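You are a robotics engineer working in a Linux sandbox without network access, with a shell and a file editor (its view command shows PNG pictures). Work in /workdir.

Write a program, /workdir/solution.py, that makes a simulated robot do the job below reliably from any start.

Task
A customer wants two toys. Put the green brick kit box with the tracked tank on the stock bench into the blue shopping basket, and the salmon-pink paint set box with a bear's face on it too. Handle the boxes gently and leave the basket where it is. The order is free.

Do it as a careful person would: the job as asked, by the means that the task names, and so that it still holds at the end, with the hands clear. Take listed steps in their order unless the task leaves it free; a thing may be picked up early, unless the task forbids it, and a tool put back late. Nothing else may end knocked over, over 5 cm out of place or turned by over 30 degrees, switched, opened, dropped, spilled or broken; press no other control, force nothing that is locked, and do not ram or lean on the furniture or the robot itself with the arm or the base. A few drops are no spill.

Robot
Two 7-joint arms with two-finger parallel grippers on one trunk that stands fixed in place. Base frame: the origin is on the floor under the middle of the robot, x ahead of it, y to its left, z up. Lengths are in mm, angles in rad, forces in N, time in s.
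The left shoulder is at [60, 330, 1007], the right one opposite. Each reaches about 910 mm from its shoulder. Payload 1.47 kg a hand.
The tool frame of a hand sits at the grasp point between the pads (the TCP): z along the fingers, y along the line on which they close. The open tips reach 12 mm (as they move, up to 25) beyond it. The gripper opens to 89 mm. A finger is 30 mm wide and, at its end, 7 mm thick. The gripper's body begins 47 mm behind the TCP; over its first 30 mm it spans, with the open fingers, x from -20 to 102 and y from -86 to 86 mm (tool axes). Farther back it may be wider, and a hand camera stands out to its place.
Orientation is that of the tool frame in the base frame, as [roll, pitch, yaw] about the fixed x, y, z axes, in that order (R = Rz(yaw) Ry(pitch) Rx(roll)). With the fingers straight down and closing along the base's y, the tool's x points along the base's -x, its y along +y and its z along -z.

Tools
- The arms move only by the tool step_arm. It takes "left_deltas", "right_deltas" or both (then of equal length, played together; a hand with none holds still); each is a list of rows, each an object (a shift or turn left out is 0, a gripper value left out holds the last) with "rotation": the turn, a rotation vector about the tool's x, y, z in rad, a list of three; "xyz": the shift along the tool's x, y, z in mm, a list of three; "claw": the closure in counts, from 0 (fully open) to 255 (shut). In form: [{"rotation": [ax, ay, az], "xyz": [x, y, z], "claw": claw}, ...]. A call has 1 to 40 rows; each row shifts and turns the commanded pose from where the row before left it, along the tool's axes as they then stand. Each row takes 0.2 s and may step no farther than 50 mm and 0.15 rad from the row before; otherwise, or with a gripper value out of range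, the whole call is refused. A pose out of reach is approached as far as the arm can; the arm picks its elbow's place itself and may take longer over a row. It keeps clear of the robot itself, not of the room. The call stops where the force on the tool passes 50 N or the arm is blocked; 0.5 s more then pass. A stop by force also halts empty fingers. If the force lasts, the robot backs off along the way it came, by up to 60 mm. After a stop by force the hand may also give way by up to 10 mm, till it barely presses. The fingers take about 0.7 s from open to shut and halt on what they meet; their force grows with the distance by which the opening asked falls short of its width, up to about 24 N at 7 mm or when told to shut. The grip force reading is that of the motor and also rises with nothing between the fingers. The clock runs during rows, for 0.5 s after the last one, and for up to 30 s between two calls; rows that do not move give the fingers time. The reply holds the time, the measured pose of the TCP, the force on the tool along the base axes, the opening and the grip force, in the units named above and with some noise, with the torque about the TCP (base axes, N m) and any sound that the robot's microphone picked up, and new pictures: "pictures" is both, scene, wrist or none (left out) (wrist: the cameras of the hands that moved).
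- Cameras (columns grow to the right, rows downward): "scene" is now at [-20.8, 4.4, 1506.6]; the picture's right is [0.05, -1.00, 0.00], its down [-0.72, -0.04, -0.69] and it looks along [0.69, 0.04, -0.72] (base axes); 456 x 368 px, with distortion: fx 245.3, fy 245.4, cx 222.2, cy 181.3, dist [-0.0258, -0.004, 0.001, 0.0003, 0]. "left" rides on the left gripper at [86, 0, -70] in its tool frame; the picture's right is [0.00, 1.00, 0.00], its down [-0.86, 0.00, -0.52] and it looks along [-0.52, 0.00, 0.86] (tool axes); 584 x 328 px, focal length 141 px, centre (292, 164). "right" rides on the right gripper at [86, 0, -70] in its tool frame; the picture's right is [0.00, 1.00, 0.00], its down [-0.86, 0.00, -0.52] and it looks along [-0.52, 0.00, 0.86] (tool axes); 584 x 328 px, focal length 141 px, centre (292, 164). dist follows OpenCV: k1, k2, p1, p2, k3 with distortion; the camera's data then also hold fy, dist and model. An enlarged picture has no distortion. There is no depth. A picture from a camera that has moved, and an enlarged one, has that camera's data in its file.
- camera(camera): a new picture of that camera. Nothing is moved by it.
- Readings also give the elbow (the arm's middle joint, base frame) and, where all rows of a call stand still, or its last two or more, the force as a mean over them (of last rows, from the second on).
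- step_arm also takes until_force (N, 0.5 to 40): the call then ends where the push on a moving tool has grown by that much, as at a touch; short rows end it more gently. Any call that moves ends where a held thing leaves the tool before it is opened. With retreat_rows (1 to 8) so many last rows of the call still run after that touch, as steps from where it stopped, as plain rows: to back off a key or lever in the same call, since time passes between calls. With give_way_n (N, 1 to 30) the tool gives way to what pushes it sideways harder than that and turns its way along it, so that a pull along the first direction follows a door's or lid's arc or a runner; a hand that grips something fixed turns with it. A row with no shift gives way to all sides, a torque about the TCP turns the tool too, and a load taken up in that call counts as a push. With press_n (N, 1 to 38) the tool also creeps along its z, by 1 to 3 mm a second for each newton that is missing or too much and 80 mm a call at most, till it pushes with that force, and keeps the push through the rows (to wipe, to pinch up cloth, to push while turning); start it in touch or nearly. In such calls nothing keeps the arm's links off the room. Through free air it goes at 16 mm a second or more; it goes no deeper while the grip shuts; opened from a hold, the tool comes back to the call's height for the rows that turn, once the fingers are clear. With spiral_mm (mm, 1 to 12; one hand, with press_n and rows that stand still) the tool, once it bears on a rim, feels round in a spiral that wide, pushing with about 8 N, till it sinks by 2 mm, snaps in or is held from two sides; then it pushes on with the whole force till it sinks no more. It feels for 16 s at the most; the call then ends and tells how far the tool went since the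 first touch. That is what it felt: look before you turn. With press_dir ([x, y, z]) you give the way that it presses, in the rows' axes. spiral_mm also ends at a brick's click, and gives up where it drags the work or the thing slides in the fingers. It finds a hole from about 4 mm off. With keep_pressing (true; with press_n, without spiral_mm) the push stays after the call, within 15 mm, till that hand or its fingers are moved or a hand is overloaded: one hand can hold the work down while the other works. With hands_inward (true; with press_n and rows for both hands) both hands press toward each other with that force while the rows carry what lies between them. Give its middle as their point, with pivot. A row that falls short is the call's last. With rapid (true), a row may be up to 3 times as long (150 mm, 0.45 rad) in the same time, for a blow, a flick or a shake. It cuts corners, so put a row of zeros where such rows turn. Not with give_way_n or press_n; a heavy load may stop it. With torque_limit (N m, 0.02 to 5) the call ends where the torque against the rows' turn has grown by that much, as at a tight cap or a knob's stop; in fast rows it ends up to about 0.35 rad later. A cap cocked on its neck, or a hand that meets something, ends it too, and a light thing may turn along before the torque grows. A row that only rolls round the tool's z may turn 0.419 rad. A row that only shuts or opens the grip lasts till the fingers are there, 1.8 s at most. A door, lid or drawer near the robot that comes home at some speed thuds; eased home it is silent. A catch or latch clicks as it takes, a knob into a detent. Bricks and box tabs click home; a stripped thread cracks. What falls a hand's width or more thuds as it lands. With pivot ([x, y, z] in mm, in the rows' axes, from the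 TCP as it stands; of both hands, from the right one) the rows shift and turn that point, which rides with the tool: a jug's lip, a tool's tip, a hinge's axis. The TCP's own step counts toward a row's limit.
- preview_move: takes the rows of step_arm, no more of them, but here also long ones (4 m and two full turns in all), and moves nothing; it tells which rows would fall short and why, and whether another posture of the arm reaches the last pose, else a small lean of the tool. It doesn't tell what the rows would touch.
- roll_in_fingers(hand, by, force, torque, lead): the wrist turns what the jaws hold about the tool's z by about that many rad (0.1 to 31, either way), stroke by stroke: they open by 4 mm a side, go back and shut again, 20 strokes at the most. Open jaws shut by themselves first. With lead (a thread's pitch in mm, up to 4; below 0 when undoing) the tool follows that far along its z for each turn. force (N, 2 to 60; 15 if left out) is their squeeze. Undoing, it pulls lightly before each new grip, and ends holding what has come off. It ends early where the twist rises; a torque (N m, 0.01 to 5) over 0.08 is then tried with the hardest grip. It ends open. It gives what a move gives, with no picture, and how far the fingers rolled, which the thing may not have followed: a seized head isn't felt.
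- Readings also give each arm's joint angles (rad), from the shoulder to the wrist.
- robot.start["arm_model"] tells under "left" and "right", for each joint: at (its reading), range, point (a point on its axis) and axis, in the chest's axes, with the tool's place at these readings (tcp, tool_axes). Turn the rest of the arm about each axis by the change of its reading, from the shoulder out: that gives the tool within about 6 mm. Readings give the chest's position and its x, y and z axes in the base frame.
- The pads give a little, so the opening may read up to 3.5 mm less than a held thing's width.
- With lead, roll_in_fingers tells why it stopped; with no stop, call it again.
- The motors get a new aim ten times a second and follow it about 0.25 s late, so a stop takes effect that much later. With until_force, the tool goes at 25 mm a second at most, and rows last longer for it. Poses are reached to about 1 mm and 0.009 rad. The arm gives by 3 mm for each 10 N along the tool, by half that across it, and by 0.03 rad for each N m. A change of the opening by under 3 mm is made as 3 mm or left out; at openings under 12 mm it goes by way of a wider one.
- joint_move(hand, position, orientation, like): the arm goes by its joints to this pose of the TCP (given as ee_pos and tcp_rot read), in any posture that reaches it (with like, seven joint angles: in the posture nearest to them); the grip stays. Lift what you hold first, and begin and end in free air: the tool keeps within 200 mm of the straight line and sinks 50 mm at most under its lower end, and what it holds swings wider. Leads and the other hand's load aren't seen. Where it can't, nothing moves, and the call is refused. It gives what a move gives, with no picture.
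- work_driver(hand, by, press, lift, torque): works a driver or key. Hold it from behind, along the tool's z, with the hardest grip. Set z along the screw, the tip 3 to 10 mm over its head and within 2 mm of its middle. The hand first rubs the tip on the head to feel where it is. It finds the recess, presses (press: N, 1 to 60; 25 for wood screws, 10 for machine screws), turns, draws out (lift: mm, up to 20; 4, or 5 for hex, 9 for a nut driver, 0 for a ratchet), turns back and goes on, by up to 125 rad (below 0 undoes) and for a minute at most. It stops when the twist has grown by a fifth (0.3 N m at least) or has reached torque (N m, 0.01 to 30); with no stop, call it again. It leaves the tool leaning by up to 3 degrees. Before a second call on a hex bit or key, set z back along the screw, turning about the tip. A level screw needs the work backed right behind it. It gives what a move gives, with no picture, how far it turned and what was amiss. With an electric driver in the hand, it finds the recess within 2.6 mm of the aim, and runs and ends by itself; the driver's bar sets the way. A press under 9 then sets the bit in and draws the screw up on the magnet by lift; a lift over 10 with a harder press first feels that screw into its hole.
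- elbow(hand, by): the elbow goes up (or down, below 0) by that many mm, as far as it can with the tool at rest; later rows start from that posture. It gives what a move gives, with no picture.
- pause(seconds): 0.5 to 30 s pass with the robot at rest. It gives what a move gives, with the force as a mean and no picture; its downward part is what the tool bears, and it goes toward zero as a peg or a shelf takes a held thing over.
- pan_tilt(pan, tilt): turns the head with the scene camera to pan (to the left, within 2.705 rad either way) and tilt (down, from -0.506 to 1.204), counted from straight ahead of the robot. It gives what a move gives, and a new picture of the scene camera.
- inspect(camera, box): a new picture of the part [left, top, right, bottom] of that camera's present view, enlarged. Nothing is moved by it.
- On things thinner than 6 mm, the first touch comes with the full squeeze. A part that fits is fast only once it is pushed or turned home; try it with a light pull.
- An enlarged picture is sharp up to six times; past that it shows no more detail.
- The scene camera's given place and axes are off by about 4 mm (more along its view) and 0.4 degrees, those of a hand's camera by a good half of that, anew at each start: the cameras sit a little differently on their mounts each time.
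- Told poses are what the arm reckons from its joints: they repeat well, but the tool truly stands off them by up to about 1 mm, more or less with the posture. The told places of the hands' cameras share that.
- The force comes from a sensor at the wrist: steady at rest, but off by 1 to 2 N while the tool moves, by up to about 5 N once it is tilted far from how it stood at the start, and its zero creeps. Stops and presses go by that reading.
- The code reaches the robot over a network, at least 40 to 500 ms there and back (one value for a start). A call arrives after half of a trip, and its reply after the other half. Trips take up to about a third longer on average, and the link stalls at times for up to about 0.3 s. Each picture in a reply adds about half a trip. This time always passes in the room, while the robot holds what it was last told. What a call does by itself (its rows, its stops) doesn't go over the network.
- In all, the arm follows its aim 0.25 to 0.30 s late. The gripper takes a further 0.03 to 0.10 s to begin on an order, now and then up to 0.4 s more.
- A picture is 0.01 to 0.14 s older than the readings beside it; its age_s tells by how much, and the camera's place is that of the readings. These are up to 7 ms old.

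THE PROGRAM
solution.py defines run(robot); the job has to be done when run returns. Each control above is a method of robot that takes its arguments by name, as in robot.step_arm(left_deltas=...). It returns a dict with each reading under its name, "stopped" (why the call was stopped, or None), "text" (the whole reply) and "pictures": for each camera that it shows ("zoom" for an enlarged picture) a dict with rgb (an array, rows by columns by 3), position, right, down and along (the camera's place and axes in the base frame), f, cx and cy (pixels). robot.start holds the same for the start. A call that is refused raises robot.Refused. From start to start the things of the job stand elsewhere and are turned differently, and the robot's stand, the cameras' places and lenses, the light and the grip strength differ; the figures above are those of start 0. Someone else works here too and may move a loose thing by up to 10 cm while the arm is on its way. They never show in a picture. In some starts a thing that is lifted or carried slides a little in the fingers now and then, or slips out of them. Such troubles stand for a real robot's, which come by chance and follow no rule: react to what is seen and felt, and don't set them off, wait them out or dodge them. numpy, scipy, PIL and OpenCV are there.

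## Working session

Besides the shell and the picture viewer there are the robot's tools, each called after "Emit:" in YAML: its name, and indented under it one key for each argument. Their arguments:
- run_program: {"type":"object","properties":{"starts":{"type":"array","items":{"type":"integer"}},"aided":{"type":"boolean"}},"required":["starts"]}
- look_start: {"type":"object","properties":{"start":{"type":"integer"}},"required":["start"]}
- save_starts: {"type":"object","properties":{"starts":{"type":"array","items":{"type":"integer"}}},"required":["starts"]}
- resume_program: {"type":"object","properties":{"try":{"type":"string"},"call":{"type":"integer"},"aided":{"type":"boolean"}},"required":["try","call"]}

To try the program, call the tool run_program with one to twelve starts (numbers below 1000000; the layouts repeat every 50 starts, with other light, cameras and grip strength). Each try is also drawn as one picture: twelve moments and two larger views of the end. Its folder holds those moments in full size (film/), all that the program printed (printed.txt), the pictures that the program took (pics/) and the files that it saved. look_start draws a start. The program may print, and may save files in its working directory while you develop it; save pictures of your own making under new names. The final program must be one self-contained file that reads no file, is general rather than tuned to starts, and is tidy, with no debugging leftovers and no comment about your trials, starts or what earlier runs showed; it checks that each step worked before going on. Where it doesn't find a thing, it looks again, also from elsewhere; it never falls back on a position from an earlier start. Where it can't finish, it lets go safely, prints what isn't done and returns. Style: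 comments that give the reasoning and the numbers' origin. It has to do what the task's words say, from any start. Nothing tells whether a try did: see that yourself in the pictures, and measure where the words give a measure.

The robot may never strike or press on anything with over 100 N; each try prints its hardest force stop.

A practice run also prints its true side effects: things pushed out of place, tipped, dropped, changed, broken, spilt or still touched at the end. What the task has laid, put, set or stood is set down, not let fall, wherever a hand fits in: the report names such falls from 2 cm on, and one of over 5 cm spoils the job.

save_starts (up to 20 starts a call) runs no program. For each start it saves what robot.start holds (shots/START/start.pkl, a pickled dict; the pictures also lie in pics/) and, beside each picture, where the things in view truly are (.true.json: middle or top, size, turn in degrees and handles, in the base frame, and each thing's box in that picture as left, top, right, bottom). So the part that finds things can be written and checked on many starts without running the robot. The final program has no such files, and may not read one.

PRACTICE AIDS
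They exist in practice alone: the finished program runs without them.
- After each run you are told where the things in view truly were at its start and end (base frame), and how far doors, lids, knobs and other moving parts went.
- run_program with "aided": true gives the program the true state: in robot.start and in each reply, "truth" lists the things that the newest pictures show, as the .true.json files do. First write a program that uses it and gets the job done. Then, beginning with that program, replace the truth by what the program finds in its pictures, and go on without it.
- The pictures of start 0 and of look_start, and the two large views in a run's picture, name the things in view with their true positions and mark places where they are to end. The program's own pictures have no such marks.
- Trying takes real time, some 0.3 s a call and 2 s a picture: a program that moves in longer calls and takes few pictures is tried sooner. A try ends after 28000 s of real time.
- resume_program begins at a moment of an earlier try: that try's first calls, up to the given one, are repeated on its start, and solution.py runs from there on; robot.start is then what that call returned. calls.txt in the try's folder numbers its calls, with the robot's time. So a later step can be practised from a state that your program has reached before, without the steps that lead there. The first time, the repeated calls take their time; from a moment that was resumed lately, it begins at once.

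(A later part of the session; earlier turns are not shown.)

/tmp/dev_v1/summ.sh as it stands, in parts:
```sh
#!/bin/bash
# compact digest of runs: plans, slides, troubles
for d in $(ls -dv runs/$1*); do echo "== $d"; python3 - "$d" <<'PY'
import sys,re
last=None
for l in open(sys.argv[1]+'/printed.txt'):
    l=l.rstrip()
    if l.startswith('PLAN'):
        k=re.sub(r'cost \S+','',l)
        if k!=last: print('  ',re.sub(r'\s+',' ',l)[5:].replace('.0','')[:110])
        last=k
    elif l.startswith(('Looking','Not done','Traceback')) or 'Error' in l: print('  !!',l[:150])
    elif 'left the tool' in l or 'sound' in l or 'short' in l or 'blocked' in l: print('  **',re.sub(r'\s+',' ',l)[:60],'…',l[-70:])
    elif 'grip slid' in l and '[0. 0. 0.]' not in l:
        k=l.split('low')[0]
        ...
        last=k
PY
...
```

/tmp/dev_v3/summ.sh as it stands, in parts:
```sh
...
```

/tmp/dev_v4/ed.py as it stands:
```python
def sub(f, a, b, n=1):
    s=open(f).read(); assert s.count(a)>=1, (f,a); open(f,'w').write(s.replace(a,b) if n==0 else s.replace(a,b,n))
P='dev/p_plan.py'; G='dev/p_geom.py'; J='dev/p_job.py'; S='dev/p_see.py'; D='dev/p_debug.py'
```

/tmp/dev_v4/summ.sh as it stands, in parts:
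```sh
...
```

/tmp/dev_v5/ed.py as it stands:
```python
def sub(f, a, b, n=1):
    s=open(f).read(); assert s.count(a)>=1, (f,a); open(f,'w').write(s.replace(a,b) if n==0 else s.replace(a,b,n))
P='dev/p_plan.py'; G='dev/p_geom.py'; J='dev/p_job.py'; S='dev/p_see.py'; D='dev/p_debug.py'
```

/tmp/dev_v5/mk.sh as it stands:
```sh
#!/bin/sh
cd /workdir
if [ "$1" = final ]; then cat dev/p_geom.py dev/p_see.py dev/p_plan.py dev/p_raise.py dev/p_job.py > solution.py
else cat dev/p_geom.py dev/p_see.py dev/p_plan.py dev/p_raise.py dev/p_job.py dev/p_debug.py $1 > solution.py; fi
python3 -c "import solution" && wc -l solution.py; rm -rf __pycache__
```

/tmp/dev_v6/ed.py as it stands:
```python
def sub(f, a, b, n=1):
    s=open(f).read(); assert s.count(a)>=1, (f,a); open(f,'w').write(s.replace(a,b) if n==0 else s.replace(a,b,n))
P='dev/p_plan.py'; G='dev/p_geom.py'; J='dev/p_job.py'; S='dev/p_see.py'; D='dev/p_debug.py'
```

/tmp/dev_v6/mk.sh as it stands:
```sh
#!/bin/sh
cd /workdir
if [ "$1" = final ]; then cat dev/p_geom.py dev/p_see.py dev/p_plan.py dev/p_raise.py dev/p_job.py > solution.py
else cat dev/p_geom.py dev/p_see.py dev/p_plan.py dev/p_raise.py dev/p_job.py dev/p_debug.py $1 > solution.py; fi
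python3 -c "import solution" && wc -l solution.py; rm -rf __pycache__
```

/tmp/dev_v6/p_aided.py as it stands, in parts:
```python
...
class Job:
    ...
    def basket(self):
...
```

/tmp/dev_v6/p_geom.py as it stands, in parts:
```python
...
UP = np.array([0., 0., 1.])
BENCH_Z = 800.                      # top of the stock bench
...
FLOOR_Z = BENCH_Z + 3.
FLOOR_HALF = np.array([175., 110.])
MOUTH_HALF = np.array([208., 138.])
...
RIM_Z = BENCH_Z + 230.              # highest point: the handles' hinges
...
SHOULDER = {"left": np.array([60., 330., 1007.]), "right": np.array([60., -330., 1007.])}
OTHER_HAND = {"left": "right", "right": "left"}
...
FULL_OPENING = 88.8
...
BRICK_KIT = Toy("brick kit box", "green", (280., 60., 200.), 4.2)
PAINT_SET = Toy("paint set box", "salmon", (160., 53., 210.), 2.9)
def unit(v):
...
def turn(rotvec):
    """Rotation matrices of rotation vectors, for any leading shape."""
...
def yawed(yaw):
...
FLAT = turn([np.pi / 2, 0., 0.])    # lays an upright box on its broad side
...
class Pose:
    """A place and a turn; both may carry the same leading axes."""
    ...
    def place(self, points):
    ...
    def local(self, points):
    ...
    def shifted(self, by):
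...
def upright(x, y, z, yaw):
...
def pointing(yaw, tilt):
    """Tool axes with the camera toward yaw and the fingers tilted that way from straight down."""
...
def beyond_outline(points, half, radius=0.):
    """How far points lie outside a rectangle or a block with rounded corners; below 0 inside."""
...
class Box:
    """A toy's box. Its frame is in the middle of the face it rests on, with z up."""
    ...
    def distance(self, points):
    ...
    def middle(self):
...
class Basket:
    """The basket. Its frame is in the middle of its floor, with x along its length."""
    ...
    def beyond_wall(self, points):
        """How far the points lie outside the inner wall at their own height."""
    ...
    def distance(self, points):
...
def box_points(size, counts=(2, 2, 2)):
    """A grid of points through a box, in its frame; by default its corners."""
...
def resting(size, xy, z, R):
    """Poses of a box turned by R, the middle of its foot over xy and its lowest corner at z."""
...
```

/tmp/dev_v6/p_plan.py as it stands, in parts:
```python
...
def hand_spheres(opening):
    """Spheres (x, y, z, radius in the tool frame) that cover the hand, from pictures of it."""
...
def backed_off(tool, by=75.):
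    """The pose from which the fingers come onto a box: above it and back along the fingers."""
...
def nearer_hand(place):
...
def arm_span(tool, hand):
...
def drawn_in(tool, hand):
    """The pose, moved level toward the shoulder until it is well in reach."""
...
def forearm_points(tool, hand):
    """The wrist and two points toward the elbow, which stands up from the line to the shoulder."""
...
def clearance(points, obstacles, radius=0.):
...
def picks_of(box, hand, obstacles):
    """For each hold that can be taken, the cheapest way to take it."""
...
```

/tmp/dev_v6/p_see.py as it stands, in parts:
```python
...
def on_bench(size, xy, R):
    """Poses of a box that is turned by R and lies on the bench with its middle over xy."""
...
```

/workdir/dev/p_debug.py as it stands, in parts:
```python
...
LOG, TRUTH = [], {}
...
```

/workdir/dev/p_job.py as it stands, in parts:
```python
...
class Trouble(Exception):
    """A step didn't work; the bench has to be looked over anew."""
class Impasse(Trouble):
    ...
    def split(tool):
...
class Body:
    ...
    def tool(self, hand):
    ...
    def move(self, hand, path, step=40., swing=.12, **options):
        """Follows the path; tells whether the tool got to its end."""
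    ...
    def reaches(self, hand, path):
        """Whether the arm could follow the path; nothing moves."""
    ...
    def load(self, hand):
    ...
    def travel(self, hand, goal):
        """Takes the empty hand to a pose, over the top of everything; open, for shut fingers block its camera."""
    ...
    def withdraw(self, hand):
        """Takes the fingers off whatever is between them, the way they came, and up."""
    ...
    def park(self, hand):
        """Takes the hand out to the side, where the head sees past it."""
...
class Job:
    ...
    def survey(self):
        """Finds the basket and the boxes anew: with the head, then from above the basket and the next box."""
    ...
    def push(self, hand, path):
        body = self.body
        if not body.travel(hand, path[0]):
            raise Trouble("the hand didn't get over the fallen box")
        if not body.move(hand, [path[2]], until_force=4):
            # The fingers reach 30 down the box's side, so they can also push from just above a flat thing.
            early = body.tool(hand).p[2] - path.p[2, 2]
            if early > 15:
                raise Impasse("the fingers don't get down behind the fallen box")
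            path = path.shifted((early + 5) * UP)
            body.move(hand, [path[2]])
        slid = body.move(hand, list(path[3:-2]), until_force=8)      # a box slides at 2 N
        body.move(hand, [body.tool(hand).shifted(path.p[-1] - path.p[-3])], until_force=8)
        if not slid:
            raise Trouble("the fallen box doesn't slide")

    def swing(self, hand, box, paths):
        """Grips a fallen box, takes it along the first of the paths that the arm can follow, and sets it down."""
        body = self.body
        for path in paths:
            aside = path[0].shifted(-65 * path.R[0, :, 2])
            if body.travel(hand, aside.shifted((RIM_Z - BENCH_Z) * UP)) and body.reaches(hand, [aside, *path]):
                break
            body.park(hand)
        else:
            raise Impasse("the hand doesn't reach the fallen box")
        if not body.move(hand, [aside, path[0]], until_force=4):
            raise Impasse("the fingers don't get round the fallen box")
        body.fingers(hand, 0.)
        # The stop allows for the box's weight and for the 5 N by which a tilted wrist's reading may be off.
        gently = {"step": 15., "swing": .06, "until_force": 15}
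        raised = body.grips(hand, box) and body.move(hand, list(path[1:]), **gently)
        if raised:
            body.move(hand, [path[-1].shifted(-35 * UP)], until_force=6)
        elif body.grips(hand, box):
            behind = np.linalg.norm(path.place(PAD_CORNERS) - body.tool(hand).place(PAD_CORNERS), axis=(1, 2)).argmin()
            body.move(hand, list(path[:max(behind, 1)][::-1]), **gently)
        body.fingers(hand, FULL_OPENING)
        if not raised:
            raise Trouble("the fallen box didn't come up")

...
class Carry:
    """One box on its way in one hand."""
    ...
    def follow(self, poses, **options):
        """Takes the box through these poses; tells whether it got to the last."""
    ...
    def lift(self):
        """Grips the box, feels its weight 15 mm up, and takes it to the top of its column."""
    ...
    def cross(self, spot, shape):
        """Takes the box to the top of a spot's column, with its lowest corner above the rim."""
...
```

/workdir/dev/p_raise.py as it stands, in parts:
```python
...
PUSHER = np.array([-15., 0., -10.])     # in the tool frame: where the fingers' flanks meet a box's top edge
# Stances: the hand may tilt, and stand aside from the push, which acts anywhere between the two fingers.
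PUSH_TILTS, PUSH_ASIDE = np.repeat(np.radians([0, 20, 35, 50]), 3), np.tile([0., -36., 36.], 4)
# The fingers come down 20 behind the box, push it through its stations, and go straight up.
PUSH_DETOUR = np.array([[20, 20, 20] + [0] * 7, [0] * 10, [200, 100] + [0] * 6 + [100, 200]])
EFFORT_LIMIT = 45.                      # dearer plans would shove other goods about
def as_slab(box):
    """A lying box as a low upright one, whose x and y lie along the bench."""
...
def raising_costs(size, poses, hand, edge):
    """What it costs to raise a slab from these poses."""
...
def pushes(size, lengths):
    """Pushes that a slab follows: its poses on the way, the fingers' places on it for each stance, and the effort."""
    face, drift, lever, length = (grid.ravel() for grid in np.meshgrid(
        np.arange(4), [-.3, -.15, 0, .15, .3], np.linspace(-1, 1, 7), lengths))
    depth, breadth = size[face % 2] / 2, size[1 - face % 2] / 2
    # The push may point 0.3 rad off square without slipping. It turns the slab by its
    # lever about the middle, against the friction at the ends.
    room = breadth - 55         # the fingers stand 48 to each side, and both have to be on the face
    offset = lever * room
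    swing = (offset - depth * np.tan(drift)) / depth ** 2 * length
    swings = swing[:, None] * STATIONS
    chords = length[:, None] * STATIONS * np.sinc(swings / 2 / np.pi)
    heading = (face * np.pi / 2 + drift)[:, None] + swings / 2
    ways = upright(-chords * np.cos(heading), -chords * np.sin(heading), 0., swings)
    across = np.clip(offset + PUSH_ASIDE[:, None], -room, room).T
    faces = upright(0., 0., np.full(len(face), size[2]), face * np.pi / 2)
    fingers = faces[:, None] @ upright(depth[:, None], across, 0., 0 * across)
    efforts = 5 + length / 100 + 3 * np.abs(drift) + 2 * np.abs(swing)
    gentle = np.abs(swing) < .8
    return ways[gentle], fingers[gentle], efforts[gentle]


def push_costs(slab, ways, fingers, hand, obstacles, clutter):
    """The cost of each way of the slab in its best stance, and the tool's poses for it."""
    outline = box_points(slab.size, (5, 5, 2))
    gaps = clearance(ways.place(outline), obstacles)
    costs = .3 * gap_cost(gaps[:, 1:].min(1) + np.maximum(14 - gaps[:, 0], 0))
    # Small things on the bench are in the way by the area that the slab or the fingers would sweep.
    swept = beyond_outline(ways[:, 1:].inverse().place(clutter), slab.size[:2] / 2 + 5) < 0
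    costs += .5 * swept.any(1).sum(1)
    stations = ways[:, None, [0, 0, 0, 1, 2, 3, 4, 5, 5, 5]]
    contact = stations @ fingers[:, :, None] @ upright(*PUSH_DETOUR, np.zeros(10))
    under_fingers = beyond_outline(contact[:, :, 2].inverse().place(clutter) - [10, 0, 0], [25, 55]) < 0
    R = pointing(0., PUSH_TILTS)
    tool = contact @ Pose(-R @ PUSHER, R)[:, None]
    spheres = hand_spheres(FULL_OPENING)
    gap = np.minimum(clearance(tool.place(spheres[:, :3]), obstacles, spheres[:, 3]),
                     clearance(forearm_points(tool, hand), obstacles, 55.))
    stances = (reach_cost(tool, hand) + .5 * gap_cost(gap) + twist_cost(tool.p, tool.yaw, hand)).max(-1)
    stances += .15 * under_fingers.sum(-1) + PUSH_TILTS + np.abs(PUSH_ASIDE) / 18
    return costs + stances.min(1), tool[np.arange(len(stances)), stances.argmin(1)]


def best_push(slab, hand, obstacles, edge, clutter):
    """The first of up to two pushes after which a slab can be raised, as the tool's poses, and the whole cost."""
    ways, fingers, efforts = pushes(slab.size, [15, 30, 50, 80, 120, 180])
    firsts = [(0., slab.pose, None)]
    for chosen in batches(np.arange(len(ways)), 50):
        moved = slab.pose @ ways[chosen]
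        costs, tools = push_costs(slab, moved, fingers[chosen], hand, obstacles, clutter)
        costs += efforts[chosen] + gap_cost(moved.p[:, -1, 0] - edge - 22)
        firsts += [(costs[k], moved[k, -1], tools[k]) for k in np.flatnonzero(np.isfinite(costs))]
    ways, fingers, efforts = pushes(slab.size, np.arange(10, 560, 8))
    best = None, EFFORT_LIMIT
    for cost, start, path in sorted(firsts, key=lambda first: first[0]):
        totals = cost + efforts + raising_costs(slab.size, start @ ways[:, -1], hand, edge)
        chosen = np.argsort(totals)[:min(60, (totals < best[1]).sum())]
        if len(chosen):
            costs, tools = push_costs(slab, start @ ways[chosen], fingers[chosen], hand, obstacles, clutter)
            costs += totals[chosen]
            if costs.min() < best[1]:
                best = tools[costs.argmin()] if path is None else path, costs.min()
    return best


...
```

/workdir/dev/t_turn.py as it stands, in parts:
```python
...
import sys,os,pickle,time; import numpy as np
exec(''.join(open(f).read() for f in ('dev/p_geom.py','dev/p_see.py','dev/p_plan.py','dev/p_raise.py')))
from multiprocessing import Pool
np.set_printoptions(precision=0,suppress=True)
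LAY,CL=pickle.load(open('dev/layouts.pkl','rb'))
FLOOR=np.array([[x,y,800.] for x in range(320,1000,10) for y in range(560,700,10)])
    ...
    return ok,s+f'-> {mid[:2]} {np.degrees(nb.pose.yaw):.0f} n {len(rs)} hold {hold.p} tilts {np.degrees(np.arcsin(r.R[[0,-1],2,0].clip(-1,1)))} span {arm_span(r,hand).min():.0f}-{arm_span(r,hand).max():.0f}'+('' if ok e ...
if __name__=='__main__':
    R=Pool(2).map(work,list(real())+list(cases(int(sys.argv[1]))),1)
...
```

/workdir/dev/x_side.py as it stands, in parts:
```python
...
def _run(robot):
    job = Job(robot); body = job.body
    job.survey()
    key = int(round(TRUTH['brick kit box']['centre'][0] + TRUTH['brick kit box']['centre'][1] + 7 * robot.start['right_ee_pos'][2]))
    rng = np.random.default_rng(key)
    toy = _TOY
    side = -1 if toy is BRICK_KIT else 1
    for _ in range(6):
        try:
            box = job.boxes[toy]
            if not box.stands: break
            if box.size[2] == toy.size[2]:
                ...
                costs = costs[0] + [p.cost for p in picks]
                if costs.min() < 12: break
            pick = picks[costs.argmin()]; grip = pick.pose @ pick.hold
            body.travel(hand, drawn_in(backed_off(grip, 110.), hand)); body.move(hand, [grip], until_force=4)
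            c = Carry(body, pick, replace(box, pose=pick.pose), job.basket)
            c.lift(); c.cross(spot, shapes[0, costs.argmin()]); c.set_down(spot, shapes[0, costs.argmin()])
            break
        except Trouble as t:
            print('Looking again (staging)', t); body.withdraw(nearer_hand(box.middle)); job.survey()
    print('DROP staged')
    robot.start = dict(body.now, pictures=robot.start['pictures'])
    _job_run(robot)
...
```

```bash
cd /workdir && python3 - <<'E'
import sys; sys.path.insert(0,'dev')
from ed import *
sub(J,'''            if body.travel(hand, aside.shifted((RIM_Z - BENCH_Z) * UP)) and body.reaches(hand, [aside, *path]):
''','''            above = drawn_in(aside.shifted(max(RIM_Z + 30 - aside.p[2], 0) * UP), hand)
            if body.travel(hand, above) and body.reaches(hand, [aside, *path]):
''')
E
cat > dev/t_falls2.py <<'E'
# boxes fallen flat anywhere between their place and the basket: is there a way to stand them up?
import sys,os,pickle,time; import numpy as np
exec(''.join(open(f).read() for f in ('dev/p_geom.py','dev/p_see.py','dev/p_plan.py',os.environ.get('RAISE','dev/p_raise.py'))))
from multiprocessing import Pool
np.set_printoptions(precision=0,suppress=True)
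LAY,CL=pickle.load(open('dev/layouts.pkl','rb'))
FLOOR=np.array([[x,y,800.] for x in range(320,1000,10) for y in range(600,700,10)])
def cases():
    for n,(b,k,p) in sorted(LAY.items()):
        rng=np.random.default_rng(n); basket=Basket(upright(k[0],k[1],FLOOR_Z,np.radians(k[2])))
        for j,(toy,t) in enumerate(((BRICK_KIT,b),(PAINT_SET,p),(PAINT_SET,p))):
            size=np.array(toy.size); t=np.array([*t[:2],0]); home=unit(np.array([60,np.sign(t[1])*330,0])-t)
            for _ in range(50):
                c=t+home*rng.uniform(0,120); c=c+(basket.pose.p-c)*[1,1,0]*rng.uniform(0,.5)+np.append(rng.normal(0,70,2),0); yaw=rng.uniform(0,np.pi)
                for i in range(200):
                    box=Box(toy,size,on_bench(size,c,yawed(yaw)@FLAT))
                    if basket.beyond_wall(box.pose.place(box_points(size,(9,2,9)))).min()>12: break
                    c=c+2*unit((c-basket.pose.p)*[1,1,0])
                cl=np.concatenate([CL+[0,min(0,b[1]+322)*.7,0],FLOOR])
                if i<40 and 330<c[0]<1000 and c[1]<520 and not (beyond_outline(as_slab(box).pose.local(cl),size[[0,2]]/2)<-10).any(): break
            else: continue
            other=[Box(PAINT_SET,np.array(PAINT_SET.size),upright(p[0],p[1],BENCH_Z,np.radians(p[2])))] if toy is BRICK_KIT else []
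            yield f'{n}{toy.colour[0]}{j}',box,[replace(basket,solid=True)]+other,cl
def work(a):
    name,box,obs,cl=a
    t0=time.time(); slab=as_slab(box); cl=cl[np.abs(cl[:,1]-box.middle[1])<400]
    if len(cl)==0: cl=np.zeros((1,3))
    cost=min(min(best_push(slab,hand,obs,299,cl)[1],raising_costs(slab.size,slab.pose,hand,299)) for hand in SHOULDER)
    return name,cost if cost<EFFORT_LIMIT else np.inf,time.time()-t0,box.middle[:2],obs[0].pose.p[:2],np.degrees(obs[0].pose.yaw)
if __name__=='__main__':
    R=Pool(2).map(work,list(cases()),1); pickle.dump(R,open(sys.argv[1],'wb'))
    for c in 'gs':
        r=[x for x in R if c in x[0]]
        print(c,len(r),f'solved {sum(np.isfinite(x[1]) for x in r)} tmax {max(x[2] for x in r):.0f} '+' '.join(f'{x[0]}{x[3]}/{x[4]}{x[5]:.0f}' for x in r if not np.isfinite(x[1])))
E
export OMP_NUM_THREADS=1; time python3 dev/t_falls2.py /tmp/f0.pkl
```

```text
g 40 solved 33 tmax 6 23g0[ 824. -379.]/[ 650. -100.]0 25g0[ 846. -263.]/[728.  18.]170 26g0[ 776. -243.]/[558. -24.]1 33g0[ 780. -300.]/[650. -50.]0 35g0[ 736. -214.]/[528.  24.]-172 36g0[ 777. -360.]/[832.   1.]-123 37g0[ 952. -250.]/[700. -50.]0
s 80 solved 62 tmax 5 3s1[481. 198.]/[739. 139.]77 3s2[487. 209.]/[739. 139.]77 4s2[802. 261.]/[799.  26.]5 9s1[651. 254.]/[680. -10.]-5 11s2[386. 196.]/[607. -17.]175 16s1[648. 327.]/[397. 170.]-86 18s2[491. 283.]/[632.  26.]-4 19s2[604. 193.]/[683. -69.]177 22s1[923. 324.]/[650.   0.]0 22s2[858. 251.]/[650.   0.]0 23s2[548. 148.]/[ 650. -100.]0 28s1[518. 304.]/[671.  49.]144 30s2[609. 205.]/[643. -15.]173 31s2[604. 222.]/[706.  -8.]1 32s2[752. 161.]/[ 700. -100.]0 33s1[804. 243.]/[650. -50.]0 38s1[958. 261.]/[ 700. -100.]0 38s2[840. 158.]/[ 700. -100.]0
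real	2m17.896s
user	4m14.190s
sys	0m14.221s
```

```bash
cd /workdir && cat > /tmp/t9.py <<'E'
import sys,pickle; sys.argv=['x']
src=open('dev/t_falls2.py').read().split("if __name__")[0]; exec(src)
bad={x[0] for x in pickle.load(open(os.environ.get('F','/tmp/f0.pkl'),'rb')) if not np.isfinite(x[1])}
tiles=[]
for name,box,obs,cl in cases():
    if name not in bad: continue
    slab=as_slab(box); hand=nearer_hand(box.middle); cl=cl[np.abs(cl[:,1]-box.middle[1])<400]
    if len(cl)==0: cl=np.zeros((1,3))
    ways,fingers,eff=pushes(slab.size,[15,50,120]); moved=slab.pose@ways
    costs,tools=push_costs(slab,moved,fingers,hand,obs,cl); costs=costs+eff
    im=np.full((260,300,3),255,np.uint8); px=lambda P:np.int32(np.stack([150-P[...,1]/4,300-P[...,0]/4],-1))
    rect=lambda pose,h:pose.place(np.array([[1,1,0],[1,-1,0],[-1,-1,0],[-1,1,0]])*np.append(h,0))
    cv2.polylines(im,[px(rect(obs[0].pose,FLOOR_HALF)),px(rect(obs[0].pose,MOUTH_HALF+19))],True,(255,0,0))
    cv2.polylines(im,[px(rect(slab.pose,slab.size[:2]/2))],True,(0,0,255),2)
    for q in px(cl): cv2.circle(im,tuple(q),1,(150,150,150))
    cv2.line(im,(0,225),(300,225),(0,0,0))
    for k in np.flatnonzero(costs<30): cv2.circle(im,tuple(px(moved.p[k,-1])),1,(0,160,0))
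    cv2.putText(im,f'{name} {(costs<30).sum()} {costs.min():.0f}',(5,250),0,.5,(0,0,0)); tiles.append(im)
while len(tiles)%5: tiles.append(tiles[0]*0)
cv2.imwrite('/tmp/a.png',np.vstack([np.hstack(tiles[i:i+5]) for i in range(0,len(tiles),5)]))
E
export OMP_NUM_THREADS=1; python3 /tmp/t9.py
```

```text
(no output)
```

View /tmp/a.png

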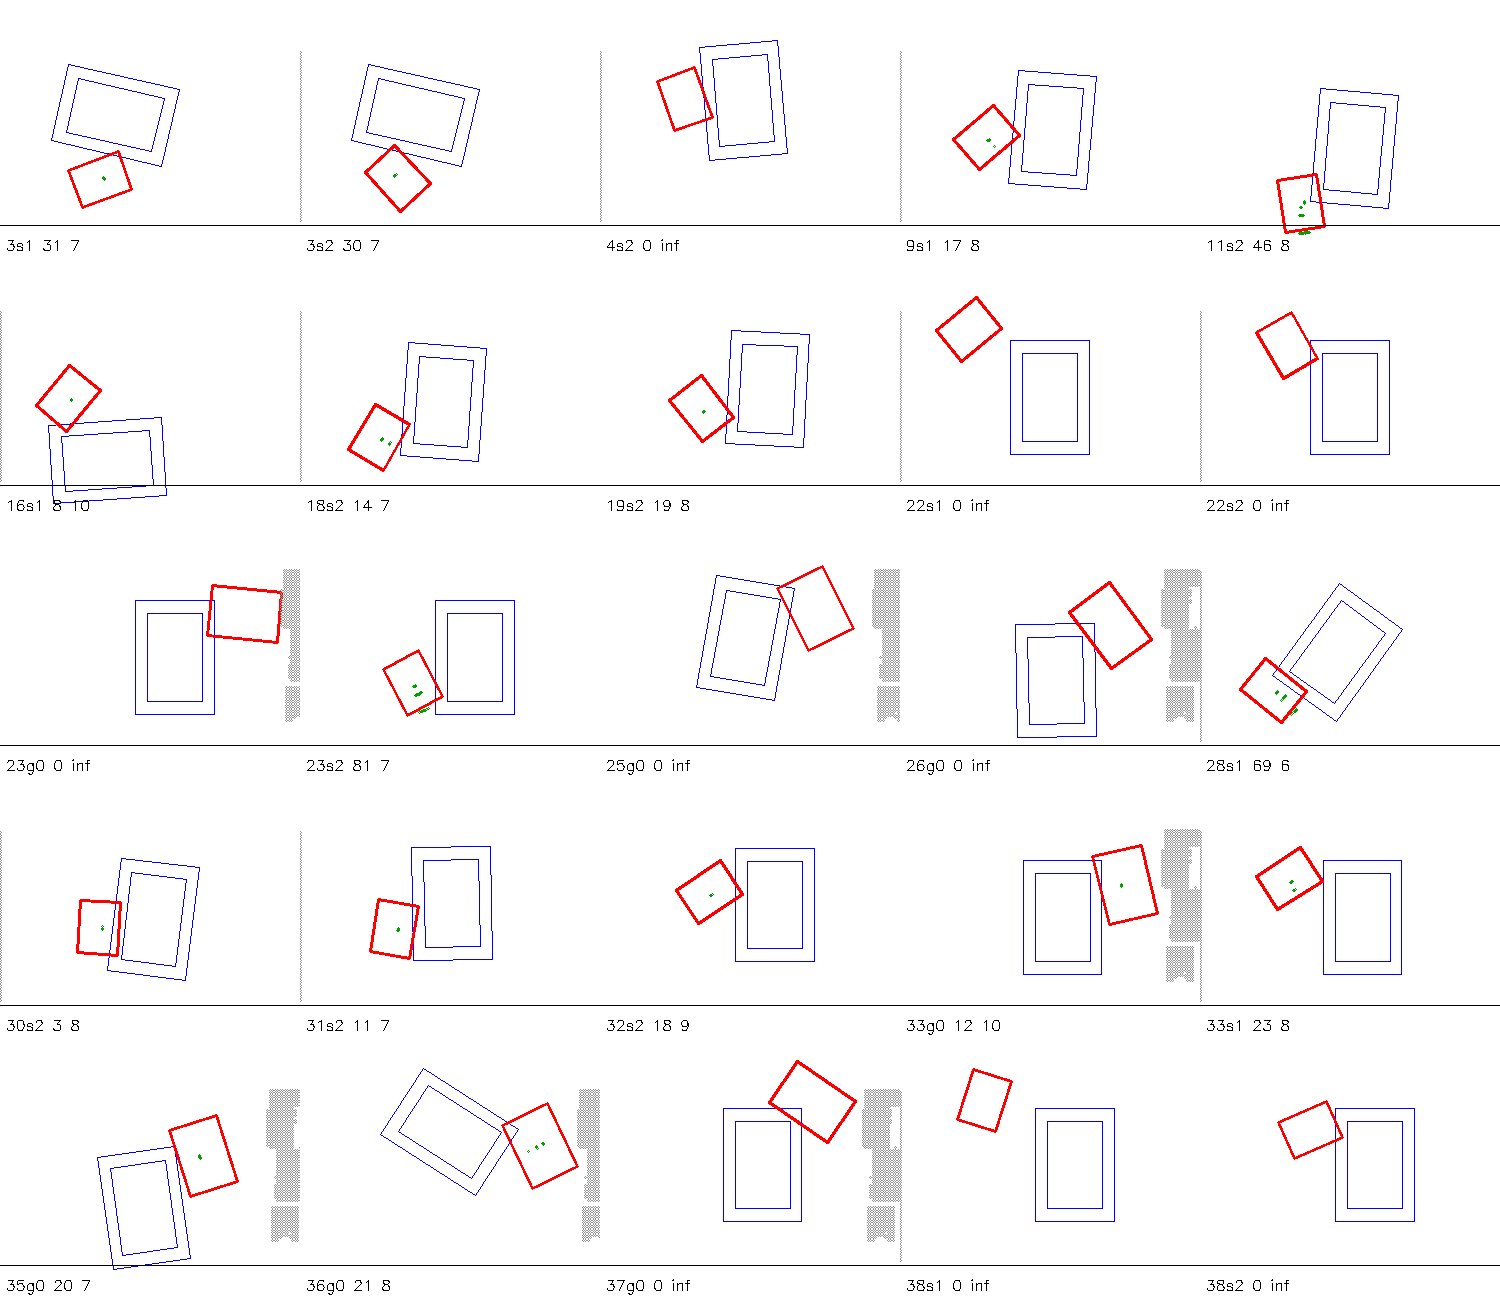

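```bash
cd /workdir && cp dev/p_raise.py /tmp/raise_a.py && python3 - <<'E'
import sys; sys.path.insert(0,'dev')
from ed import *
R='/tmp/raise_a.py'
sub(R,'''# Stances: the hand may tilt, and stand aside from the push, which acts anywhere between the two fingers.
PUSH_TILTS, PUSH_ASIDE = np.repeat(np.radians([0, 20, 35, 50]), 3), np.tile([0., -36., 36.], 4)
''','''PUSH_OPENING = float(os.environ['OPEN'])                      # wide enough to steer the box, and narrow enough to pass by the basket
# Stances: the hand may tilt, lean sideways, and stand aside from the push, which acts anywhere between the fingers.
PUSH_TILTS, PUSH_LEANS, PUSH_ASIDE = (grid.ravel() for grid in np.meshgrid(
    np.radians([0, 20, 35, 50]), eval(os.environ['LEAN']), np.array([0, -.4, .4]) * PUSH_OPENING))
''')
sub(R,'room = breadth - 55         # the fingers stand 48 to each side, and both have to be on the face','room = breadth - PUSH_OPENING / 2 - 11      # both fingers have to be on the face')
sub(R,'    R = pointing(0., PUSH_TILTS)\n','    R = turn(np.outer(PUSH_LEANS, [1, 0, 0])) @ pointing(0., PUSH_TILTS)\n')
sub(R,'''    spheres = hand_spheres(FULL_OPENING)
    gap = np.minimum(clearance(tool''','''    spheres = hand_spheres(PUSH_OPENING)
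    gap = np.minimum(clearance(tool''')
sub(R,'+ PUSH_TILTS + np.abs(PUSH_ASIDE) / 18','+ PUSH_TILTS + 6 * np.abs(PUSH_LEANS) + np.abs(PUSH_ASIDE) / 12')
sub(R,'[15, 30, 50, 80, 120, 180]','eval(os.environ["LEN"])')
E
export OMP_NUM_THREADS=1; export RAISE=/tmp/raise_a.py; OPEN=60 LEAN='[0]' LEN='[15,30,50,80,120,180,260,340]' python3 dev/t_falls2.py /tmp/f1.pkl | cut -c1-600;  OPEN=60 LEAN='[0,-.3,.3]' LEN='[15,30,50,80,120,180,260,340]' timeout 420 python3 dev/t_falls2.py /tmp/f2.pkl | cut -c1-600
```

```text
g 40 solved 33 tmax 7 23g0[ 824. -379.]/[ 650. -100.]0 25g0[ 846. -263.]/[728.  18.]170 26g0[ 776. -243.]/[558. -24.]1 33g0[ 780. -300.]/[650. -50.]0 35g0[ 736. -214.]/[528.  24.]-172 36g0[ 777. -360.]/[832.   1.]-123 37g0[ 952. -250.]/[700. -50.]0
s 80 solved 72 tmax 5 4s2[802. 261.]/[799.  26.]5 16s1[648. 327.]/[397. 170.]-86 22s1[923. 324.]/[650.   0.]0 22s2[858. 251.]/[650.   0.]0 32s2[752. 161.]/[ 700. -100.]0 33s1[804. 243.]/[650. -50.]0 38s1[958. 261.]/[ 700. -100.]0 38s2[840. 158.]/[ 700. -100.]0
g 40 solved 34 tmax 23 23g0[ 824. -379.]/[ 650. -100.]0 25g0[ 846. -263.]/[728.  18.]170 26g0[ 776. -243.]/[558. -24.]1 33g0[ 780. -300.]/[650. -50.]0 36g0[ 777. -360.]/[832.   1.]-123 37g0[ 952. -250.]/[700. -50.]0
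s 80 solved 74 tmax 18 4s2[802. 261.]/[799.  26.]5 16s1[648. 327.]/[397. 170.]-86 22s1[923. 324.]/[650.   0.]0 22s2[858. 251.]/[650.   0.]0 38s1[958. 261.]/[ 700. -100.]0 38s2[840. 158.]/[ 700. -100.]0
```

```bash
cd /workdir && python3 - <<'E'
import sys; sys.path.insert(0,'dev')
from ed import *
R='dev/p_raise.py'
sub(R,'''# Stances: the hand may tilt, and stand aside from the push, which acts anywhere between the two fingers.
PUSH_TILTS, PUSH_ASIDE = np.repeat(np.radians([0, 20, 35, 50]), 3), np.tile([0., -36., 36.], 4)
''','''PUSH_OPENING = 60.                      # wide enough to steer the box, narrow enough to pass by the basket
PUSH_HALF = PUSH_OPENING / 2 + 11       # to a finger's outside, with 4 to spare
# Stances: the hand may tilt, and stand aside from the push, which acts anywhere between the two fingers.
PUSH_TILTS, PUSH_ASIDE = np.repeat(np.radians([0, 20, 35, 50]), 3), np.tile([0., -24., 24.], 4)
''')
sub(R,'room = breadth - 55         # the fingers stand 48 to each side, and both have to be on the face','room = breadth - PUSH_HALF      # both fingers have to be on the face')
sub(R,'''    spheres = hand_spheres(FULL_OPENING)
    gap = np.minimum(clearance(tool''','''    spheres = hand_spheres(PUSH_OPENING)
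    gap = np.minimum(clearance(tool''')
sub(R,'np.abs(PUSH_ASIDE) / 18','np.abs(PUSH_ASIDE) / 12')
sub(R,'[25, 55]','[25, PUSH_HALF]')
sub(R,'[15, 30, 50, 80, 120, 180]','[15, 30, 50, 80, 120, 180, 260, 340]')
sub(J,'''            raise Trouble("the hand didn't get over the fallen box")
''','''            raise Trouble("the hand didn't get over the fallen box")
        body.fingers(hand, PUSH_OPENING)
''')
E
cat > dev/x_lay2.py <<'E'

# practice only: lay a box flat at a random place and yaw near the basket, then run the job
_job_run = _run
def _run(robot):
    job = Job(robot); body = job.body
    job.survey()
    rng = np.random.default_rng(int(abs(TRUTH['brick kit box']['centre'][0] * 3 + 70 * robot.start['right_ee_pos'][2])))
    toy = _TOY
    side = -1 if toy is BRICK_KIT else 1
    for _ in range(5):
        try:
            box = job.boxes[toy]; hand = nearer_hand(box.middle); solid = replace(job.basket, solid=True)
            if not box.stands: break
            pick = min(picks_of(box, hand, [solid]), key=lambda p: p.cost + 3 * abs(p.hold.R[2, 0]))
            a = np.linspace(0, .9, 7)[1:]; spheres = hand_spheres(FULL_OPENING)
            for _ in range(20000):
                R = yawed(rng.uniform(-1.5, 1.5)); foot = np.array([rng.uniform(400, 850), side * rng.uniform(100, 450), BENCH_Z]); way = rng.choice([-1, 1])
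                Rs = R @ turn(np.outer(a, [way, 0, 0]))
                poses = resting(box.size, foot + np.outer(a / .9, R @ [0, way * 88, 0]), BENCH_Z + 6, Rs)
                tools = poses @ pick.hold
                flat = Box(toy, box.size, on_bench(box.size, foot + R @ [0, way * (88 - 26 - box.size[2] / 2), 0], R @ FLAT))
                gap = solid.distance(flat.pose.place(box_points(box.size, (7, 2, 7)))).min()
                if (0 < gap < 25 and flat.middle[0] > 400 and abs(flat.middle[1]) < (330 if toy is BRICK_KIT else 450) and arm_span(tools, hand).max() < 590 and arm_span(tools, hand).min() > 280
                    and clearance(tools.place(spheres[:, :3]), [solid], spheres[:, 3]).min() > 10 and clearance(forearm_points(tools, hand), [solid], 55.).min() > 10
                    and solid.distance(poses.place(box_points(box.size, (5, 2, 4)))).min() > 8 and solid.distance(Pose(foot, R).place(box_points(box.size, (5, 2, 4)))).min() > 15
                    and arm_span(Pose(foot + 265 * UP, R) @ pick.hold, hand) < 600): break
            else: break
            grip = pick.pose @ pick.hold
            body.park(OTHER_HAND[hand]); body.travel(hand, drawn_in(backed_off(grip, 110.), hand)); body.move(hand, [grip], until_force=4)
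            c = Carry(body, pick, replace(box, pose=pick.pose), job.basket)
            c.lift()
            spot = Pose(foot, R)
            c.cross(spot, 0)
            c.follow(spot.shifted(12 * UP)[None], step=25.)
            c.follow(poses, step=20., swing=.08)
            body.fingers(hand, FULL_OPENING)
            t = body.tool(hand); up = Rs[-1][:, 2]
            body.move(hand, [t.shifted(50 * up), drawn_in(t.shifted(50 * up + 120 * UP), hand)])
            break
        except Trouble as t:
            print('Looking again (staging)', t); body.fingers(hand, FULL_OPENING); body.withdraw(hand); job.survey()
    print('DROP staged')
    robot.start = dict(body.now, pictures=robot.start['pictures'])
    _job_run(robot)
_TOY = PAINT_SET
E
dev/mk.sh dev/x_lay2.py
```

```text
1492 solution.py
```

Emit:
run_program:
  starts: [453,459,468,469,480,481]
  aided: true

```text
start 453: the program ran to its end; ended at 190 s after 66 calls; force stops 0; side effects: none; picture: runs/052_start453/film.png
truly, at the start (base frame, mm): brick kit box middle [482.0, -221.0, 900.0], turned 180.0 degrees; shopping basket middle [739.0, 139.0, 908.0], turned 77.0 degrees; craft kit box middle [473.0, 292.0, 905.0], turned 81.0 degrees
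truly, at the end (base frame, mm): brick kit box middle [758.0, 127.0, 903.0], turned -118.0 degrees; shopping basket middle [739.0, 139.0, 908.0], turned 77.0 degrees; craft kit box middle [711.0, 220.0, 908.0], turned 63.0 degrees
truly, parts that move: left basket handle turns from 0 (shut) to 97 (open) degrees: -0 at the start, -0 to -0 on the way, -0 at the end; right basket handle turns from 0 (shut) to 97 (open) degrees: -0 at the start, -0 to -0 on the way, -0 at the end; top bench drawer unit drawer slides from 0 (shut) to 475 (open) mm: 0 at the start, 0 to 0 on the way, 0 at the end

start 459: the program ran to its end; ended at 602 s after 183 calls; force stops 0; side effects: none; picture: runs/052_start459/film.png
truly, at the start (base frame, mm): brick kit box middle [816.0, -257.0, 900.0], turned 3.0 degrees; shopping basket middle [680.0, -10.0, 908.0], turned -5.0 degrees; craft kit box middle [620.0, 247.0, 905.0], turned 146.0 degrees; left basket handle middle [515.0, 3.0, 1021.0], turned to -0.0 degrees (shut 0.0, open 97.0); sticky hand toy middle [505.0, -520.0, 814.0], turned -90.0 degrees
truly, at the end (base frame, mm): brick kit box middle [682.0, -49.0, 903.0], turned 5.0 degrees; shopping basket middle [680.0, -8.0, 908.0], turned -4.0 degrees; craft kit box middle [626.0, 47.0, 908.0], turned 176.0 degrees
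truly, parts that move: left basket handle turns from 0 (shut) to 97 (open) degrees: -0 at the start, -0 to -0 on the way, -0 at the end; right basket handle turns from 0 (shut) to 97 (open) degrees: -0 at the start, -0 to -0 on the way, -0 at the end; top bench drawer unit drawer slides from 0 (shut) to 475 (open) mm: 0 at the start, 0 to 0 on the way, 0 at the end; second bench drawer unit drawer slides from 0 (shut) to 475 (open) mm: 0 at the start, 0 to 0 on the way, 0 at the end; third bench drawer unit drawer slides from 0 (shut) to 475 (open) mm: 0 at the start, 0 to 0 on the way, 0 at the end

start 468: the program ran to its end; ended at 463 s after 135 calls; force stops 0; side effects: none; picture: runs/052_start468/film.png
truly, at the start (base frame, mm): brick kit box middle [506.0, -297.0, 900.0], turned 159.0 degrees; shopping basket middle [632.0, 26.0, 908.0], turned -4.0 degrees; craft kit box middle [506.0, 263.0, 905.0], turned 171.0 degrees; left basket handle middle [466.0, 37.0, 1021.0], turned to -0.0 degrees (shut 0.0, open 97.0)
truly, at the end (base frame, mm): brick kit box middle [625.0, -9.0, 903.0], turned -176.0 degrees; shopping basket middle [632.0, 26.0, 908.0], turned -4.0 degrees; craft kit box middle [576.0, 82.0, 908.0], turned 176.0 degrees
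truly, parts that move: left basket handle turns from 0 (shut) to 97 (open) degrees: -0 at the start, -0 to -0 on the way, -0 at the end; right basket handle turns from 0 (shut) to 97 (open) degrees: -0 at the start, -0 to -0 on the way, -0 at the end; top bench drawer unit drawer slides from 0 (shut) to 475 (open) mm: 0 at the start, 0 to 0 on the way, 0 at the end; second bench drawer unit drawer slides from 0 (shut) to 475 (open) mm: 0 at the start, 0 to 0 on the way, 0 at the end

start 469: the program ran to its end; ended at 644 s after 204 calls; force stops 0; side effects: none; picture: runs/052_start469/film.png
truly, at the start (base frame, mm): brick kit box middle [591.0, -451.0, 900.0], turned -7.0 degrees; shopping basket middle [683.0, -69.0, 908.0], turned 177.0 degrees; craft kit box middle [670.0, 293.0, 905.0], turned -79.0 degrees; right basket handle middle [517.0, -61.0, 1021.0], turned to -0.0 degrees (shut 0.0, open 97.0)
truly, at the end (base frame, mm): brick kit box middle [683.0, -109.0, 903.0], turned 4.0 degrees; shopping basket middle [683.0, -69.0, 908.0], turned 177.0 degrees; craft kit box middle [699.0, 137.0, 880.0], turned -104.0 degrees
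truly, parts that move: right basket handle turns from 0 (shut) to 97 (open) degrees: -0 at the start, -0 to -0 on the way, -0 at the end; left basket handle turns from 0 (shut) to 97 (open) degrees: -0 at the start, -0 to -0 on the way, -0 at the end; top bench drawer unit drawer slides from 0 (shut) to 475 (open) mm: 0 at the start, 0 to 0 on the way, 0 at the end; second bench drawer unit drawer slides from 0 (shut) to 475 (open) mm: 0 at the start, 0 to 0 on the way, 0 at the end; third bench drawer unit drawer slides from 0 (shut) to 475 (open) mm: 0 at the start, 0 to 0 on the way, 0 at the end

start 480: the program ran to its end; ended at 544 s after 179 calls; force stops 0; side effects: none; picture: runs/052_start480/film.png
truly, at the start (base frame, mm): brick kit box middle [722.0, -310.0, 900.0], turned -12.0 degrees; shopping basket middle [643.0, -15.0, 908.0], turned 173.0 degrees; craft kit box middle [576.0, 268.0, 905.0], turned 82.0 degrees; right basket handle middle [478.0, 5.0, 1021.0], turned to -0.0 degrees (shut 0.0, open 97.0)
truly, at the end (base frame, mm): brick kit box middle [643.0, -50.0, 903.0], turned 1.0 degrees; shopping basket middle [643.0, -15.0, 908.0], turned 173.0 degrees; craft kit box middle [592.0, 46.0, 908.0], turned -6.0 degrees
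truly, parts that move: right basket handle turns from 0 (shut) to 97 (open) degrees: -0 at the start, -0 to -0 on the way, -0 at the end; left basket handle turns from 0 (shut) to 97 (open) degrees: -0 at the start, -0 to -0 on the way, -0 at the end; top bench drawer unit drawer slides from 0 (shut) to 475 (open) mm: 0 at the start, 0 to 0 on the way, 0 at the end; second bench drawer unit drawer slides from 0 (shut) to 475 (open) mm: 0 at the start, 0 to 0 on the way, 0 at the end

start 481: the program ran to its end; ended at 563 s after 154 calls; force stops 0; side effects: none; picture: runs/052_start481/film.png
truly, at the start (base frame, mm): brick kit box middle [596.0, -319.0, 900.0], turned -126.0 degrees; shopping basket middle [706.0, -8.0, 908.0], turned 1.0 degrees; craft kit box middle [741.0, 325.0, 905.0], turned -159.0 degrees; left basket handle middle [540.0, -10.0, 1021.0], turned to -0.0 degrees (shut 0.0, open 97.0)
truly, at the end (base frame, mm): brick kit box middle [705.0, -47.0, 903.0], turned -172.0 degrees; shopping basket middle [706.0, -8.0, 908.0], turned 1.0 degrees; craft kit box middle [645.0, 40.0, 908.0], turned -179.0 degrees
truly, parts that move: left basket handle turns from 0 (shut) to 97 (open) degrees: -0 at the start, -0 to -0 on the way, -0 at the end; right basket handle turns from 0 (shut) to 97 (open) degrees: -0 at the start, -0 to -0 on the way, -0 at the end; top bench drawer unit drawer slides from 0 (shut) to 475 (open) mm: 0 at the start, 0 to 0 on the way, 0 at the end; second bench drawer unit drawer slides from 0 (shut) to 475 (open) mm: 0 at the start, 0 to 0 on the way, 0 at the end; third bench drawer unit drawer slides from 0 (shut) to 475 (open) mm: 0 at the start, 0 to 0 on the way, 0 at the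 end
```

```bash
cd /workdir && dev/summ.sh 052 | grep -v '~\|green right\|salmon left'
```

```text
== runs/052_start453
  !! DROP staged
== runs/052_start459
  **  14 50.0 l lift<_run [539, 266, 1099] F [0.2, -0.3, 0.2] w 0 … e held thing left the tool; the commanded pose is now the measured one
  !! Looking again (staging) the paint set box slipped out
  !! DROP staged
  **  57 174.5 r lift<advance [769, -262, 1112] F [0.6, 0.4, 0.1] … e held thing left the tool; the commanded pose is now the measured one
  !! Looking again: the brick kit box slipped out
  !! Looking again: the fingers met something on their way down
  !! Looking again: the fingers met something on their way down
   push [435.7 247.7 826.5] yaw -17.1 tilt 0 h53 edge 349 now inf push 8.2 (array([564.4, 275. , 843. ]), array([
   push [435.7 247.7 826.5] yaw -17.1 tilt 0 h53 edge 349 now inf push 12.1 (array([467.1, 387. , 858.1]), array(
   push [387.5 258.1 826.5] yaw 4.4 tilt 0 h53 edge 352 now 3.1 push 8.9 (array([350.5, 398. , 858.1]), array([34
   push [387.5 258.1 826.5] yaw 4.4 tilt 0 h53 edge 352 now inf push 10.7 (array([378.4, 400.2, 858.1]), array([4
   swing [319. 338. 826.] [ 396. 253. 1008.] [0. 5.] yaw [10. 4.]
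== runs/052_start468
  !! DROP staged
   push [498.2 306.2 826.5] yaw -56.8 tilt 0 h53 edge 298 now inf push 17.3 (array([616. , 243.1, 858.1]), array(
   push [498.2 306.2 826.5] yaw -56.8 tilt 0 h53 edge 298 now inf push 45 None
   push [463.3 344.6 826.5] yaw -34.3 tilt 0 h53 edge 297 now inf push 12 (array([594.3, 332.7, 843. ]), array([4
   push [463.3 344.6 826.5] yaw -34.3 tilt 0 h53 edge 297 now inf push 45 None
   push [330.4 350.4 826.5] yaw 10.3 tilt 0 h53 edge 294 now 2.3 push 9.9 (array([318.1, 490.5, 843. ]), array([3
   push [330.4 350.4 826.5] yaw 10.3 tilt 0 h53 edge 294 now inf push 45 None
   swing [254. 423. 826.] [ 339. 339. 1008.] [ 0. -1.] yaw [10. 10.]
== runs/052_start469
  !! DROP staged
   push [461. 194.1 826.5] yaw -33.9 tilt 0 h53 edge 297 now inf push 14.8 (array([583.8, 166.2, 848.7]), array([
   push [461. 194.1 826.5] yaw -33.9 tilt 0 h53 edge 297 now inf push 16.1 (array([568.8, 144.2, 858.1]), array([
   push [326.8 233.4 826.5] yaw 8.5 tilt 0 h53 edge 304 now inf push 14.7 (array([308.9, 89.2, 843. ]), array([31
   push [326.8 233.4 826.5] yaw 8.5 tilt 0 h53 edge 304 now inf push 14.5 (array([213.1, 216.5, 843. ]), array([2
  **  80 258.0 r push<stand_up<advance [211, 216, 1019] F [-0.4,  … row 1: the arm would meet the other arm; short by 17.0 mm and 0.0 rad)
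  !! Looking again: the fingers don't get down behind the fallen box
   push [324.2 234.1 826.5] yaw 7.1 tilt 0 h53 edge 305 now inf push 30.5 (array([319.6, 376.9, 858.1]), array([3
   push [324.2 234.1 826.5] yaw 7.1 tilt 0 h53 edge 305 now inf push 15.2 (array([207.8, 238.5, 843. ]), array([2
  **  94 310.4 r travel<push<stand_up<advan [205, 238, 1059] F [- … ow 32: the arm would meet the other arm; short by 14.0 mm and 0.0 rad)
  !! Looking again: the hand didn't get over the fallen box
   push [326.7 233.5 826.5] yaw 8.1 tilt 0 h53 edge 305 now inf push 13 (array([307.7, 89.4, 843. ]), array([312.
   push [326.7 233.5 826.5] yaw 8.1 tilt 0 h53 edge 305 now inf push 14.2 (array([212.8, 217.4, 843. ]), array([2
   push [333. 310.3 826.5] yaw 4.2 tilt 0 h53 edge 305 now 6 push 14.6 (array([296.7, 448. , 843. ]), array([302.
   push [333. 310.3 826.5] yaw 4.2 tilt 0 h53 edge 305 now 9.5 push 15.6 (array([348.4, 454.1, 858.1]), array([38
   swing [265. 390. 826.] [ 341. 306. 1008.] [0. 6.] yaw [10. 4.]
  ** 150 499.6 l lift<advance [410, 309, 1250] F [0.3, -0.9, -0.1 … e held thing left the tool; the commanded pose is now the measured one
  !! Looking again: the paint set box slipped out
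  ** 169 543.5 l lift<advance [411, 306, 1251] F [0.0, -0.6, 0.4] … e held thing left the tool; the commanded pose is now the measured one
  !! Looking again: the paint set box slipped out
  ** 190 589.6 l cross<advance [495, 154, 1262] F [0.2, -0.7, 0.2 … e held thing left the tool; the commanded pose is now the measured one
  !! Looking again: the paint set box slipped out
   turns [698.9 137.2 880. ] yaw -13.4 tilt 0 h160 left 0
  !! Looking again: the paint set box can't be brought into the basket from where it is
  !! Not done: the paint set box is not in the basket.
== runs/052_start480
  **  18 59.9 l _run [473, 258, 1116] F [-0.2, -0.3, -0.5] w 0.0  … e held thing left the tool; the commanded pose is now the measured one
  !! Looking again (staging) the paint set box slipped out
  !! DROP staged
  **  59 173.9 r lift<advance [682, -310, 1089] F [-0.2, 0.2, 0.2 … e held thing left the tool; the commanded pose is now the measured one
  !! Looking again: the brick kit box slipped out
   push [422.6 260.6 826.5] yaw -32.1 tilt 0 h53 edge 294 now inf push 9 (array([554. , 253.6, 843. ]), array([41
   push [422.6 260.6 826.5] yaw -32.1 tilt 0 h53 edge 294 now inf push 24.3 (array([465.3, 401.8, 858.1]), array(
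   push [326.9 276.9 826.5] yaw 6.2 tilt 0 h53 edge 300 now 6.6 push 13.5 (array([272.7, 414.1, 858.1]), array([2
   push [326.9 276.9 826.5] yaw 6.2 tilt 0 h53 edge 300 now 12 push 14.5 (array([350.3, 422.6, 858.1]), array([38
   swing [256. 355. 826.] [ 335. 270. 1008.] [0. 4.] yaw [10. 6.]
  !! Looking again: the paint set box didn't come up
== runs/052_start481
  !! DROP staged
   push [544. 266.1 826.5] yaw -53 tilt 0 h53 edge 299 now inf push 20.8 (array([666.1, 210.3, 853.4]), array([62
   push [544. 266.1 826.5] yaw -53 tilt 0 h53 edge 299 now inf push 45 None
   push [502.2 313.6 826.5] yaw -30.1 tilt 0 h53 edge 299 now inf push 16.6 (array([594.9, 421.7, 843. ]), array(
   push [502.2 313.6 826.5] yaw -30.1 tilt 0 h53 edge 299 now inf push 45 None
   push [453.7 254.7 826.5] yaw -26.7 tilt 0 h53 edge 299 now inf push 8.4 (array([575.6, 241.1, 843. ]), array([
   push [453.7 254.7 826.5] yaw -26.7 tilt 0 h53 edge 299 now inf push 19.4 (array([482.8, 399.4, 858.1]), array(
   push [333.2 269.4 826.5] yaw 13.3 tilt 0 h53 edge 306 now 6.4 push 10.5 (array([300.5, 407.9, 858.1]), array([
   push [333.2 269.4 826.5] yaw 13.3 tilt 0 h53 edge 306 now inf push 16.8 (array([221.3, 243. , 843. ]), array([
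   swing [253. 338. 826.] [ 343. 255. 1008.] [ 0. -4.] yaw [10. 13.]
```

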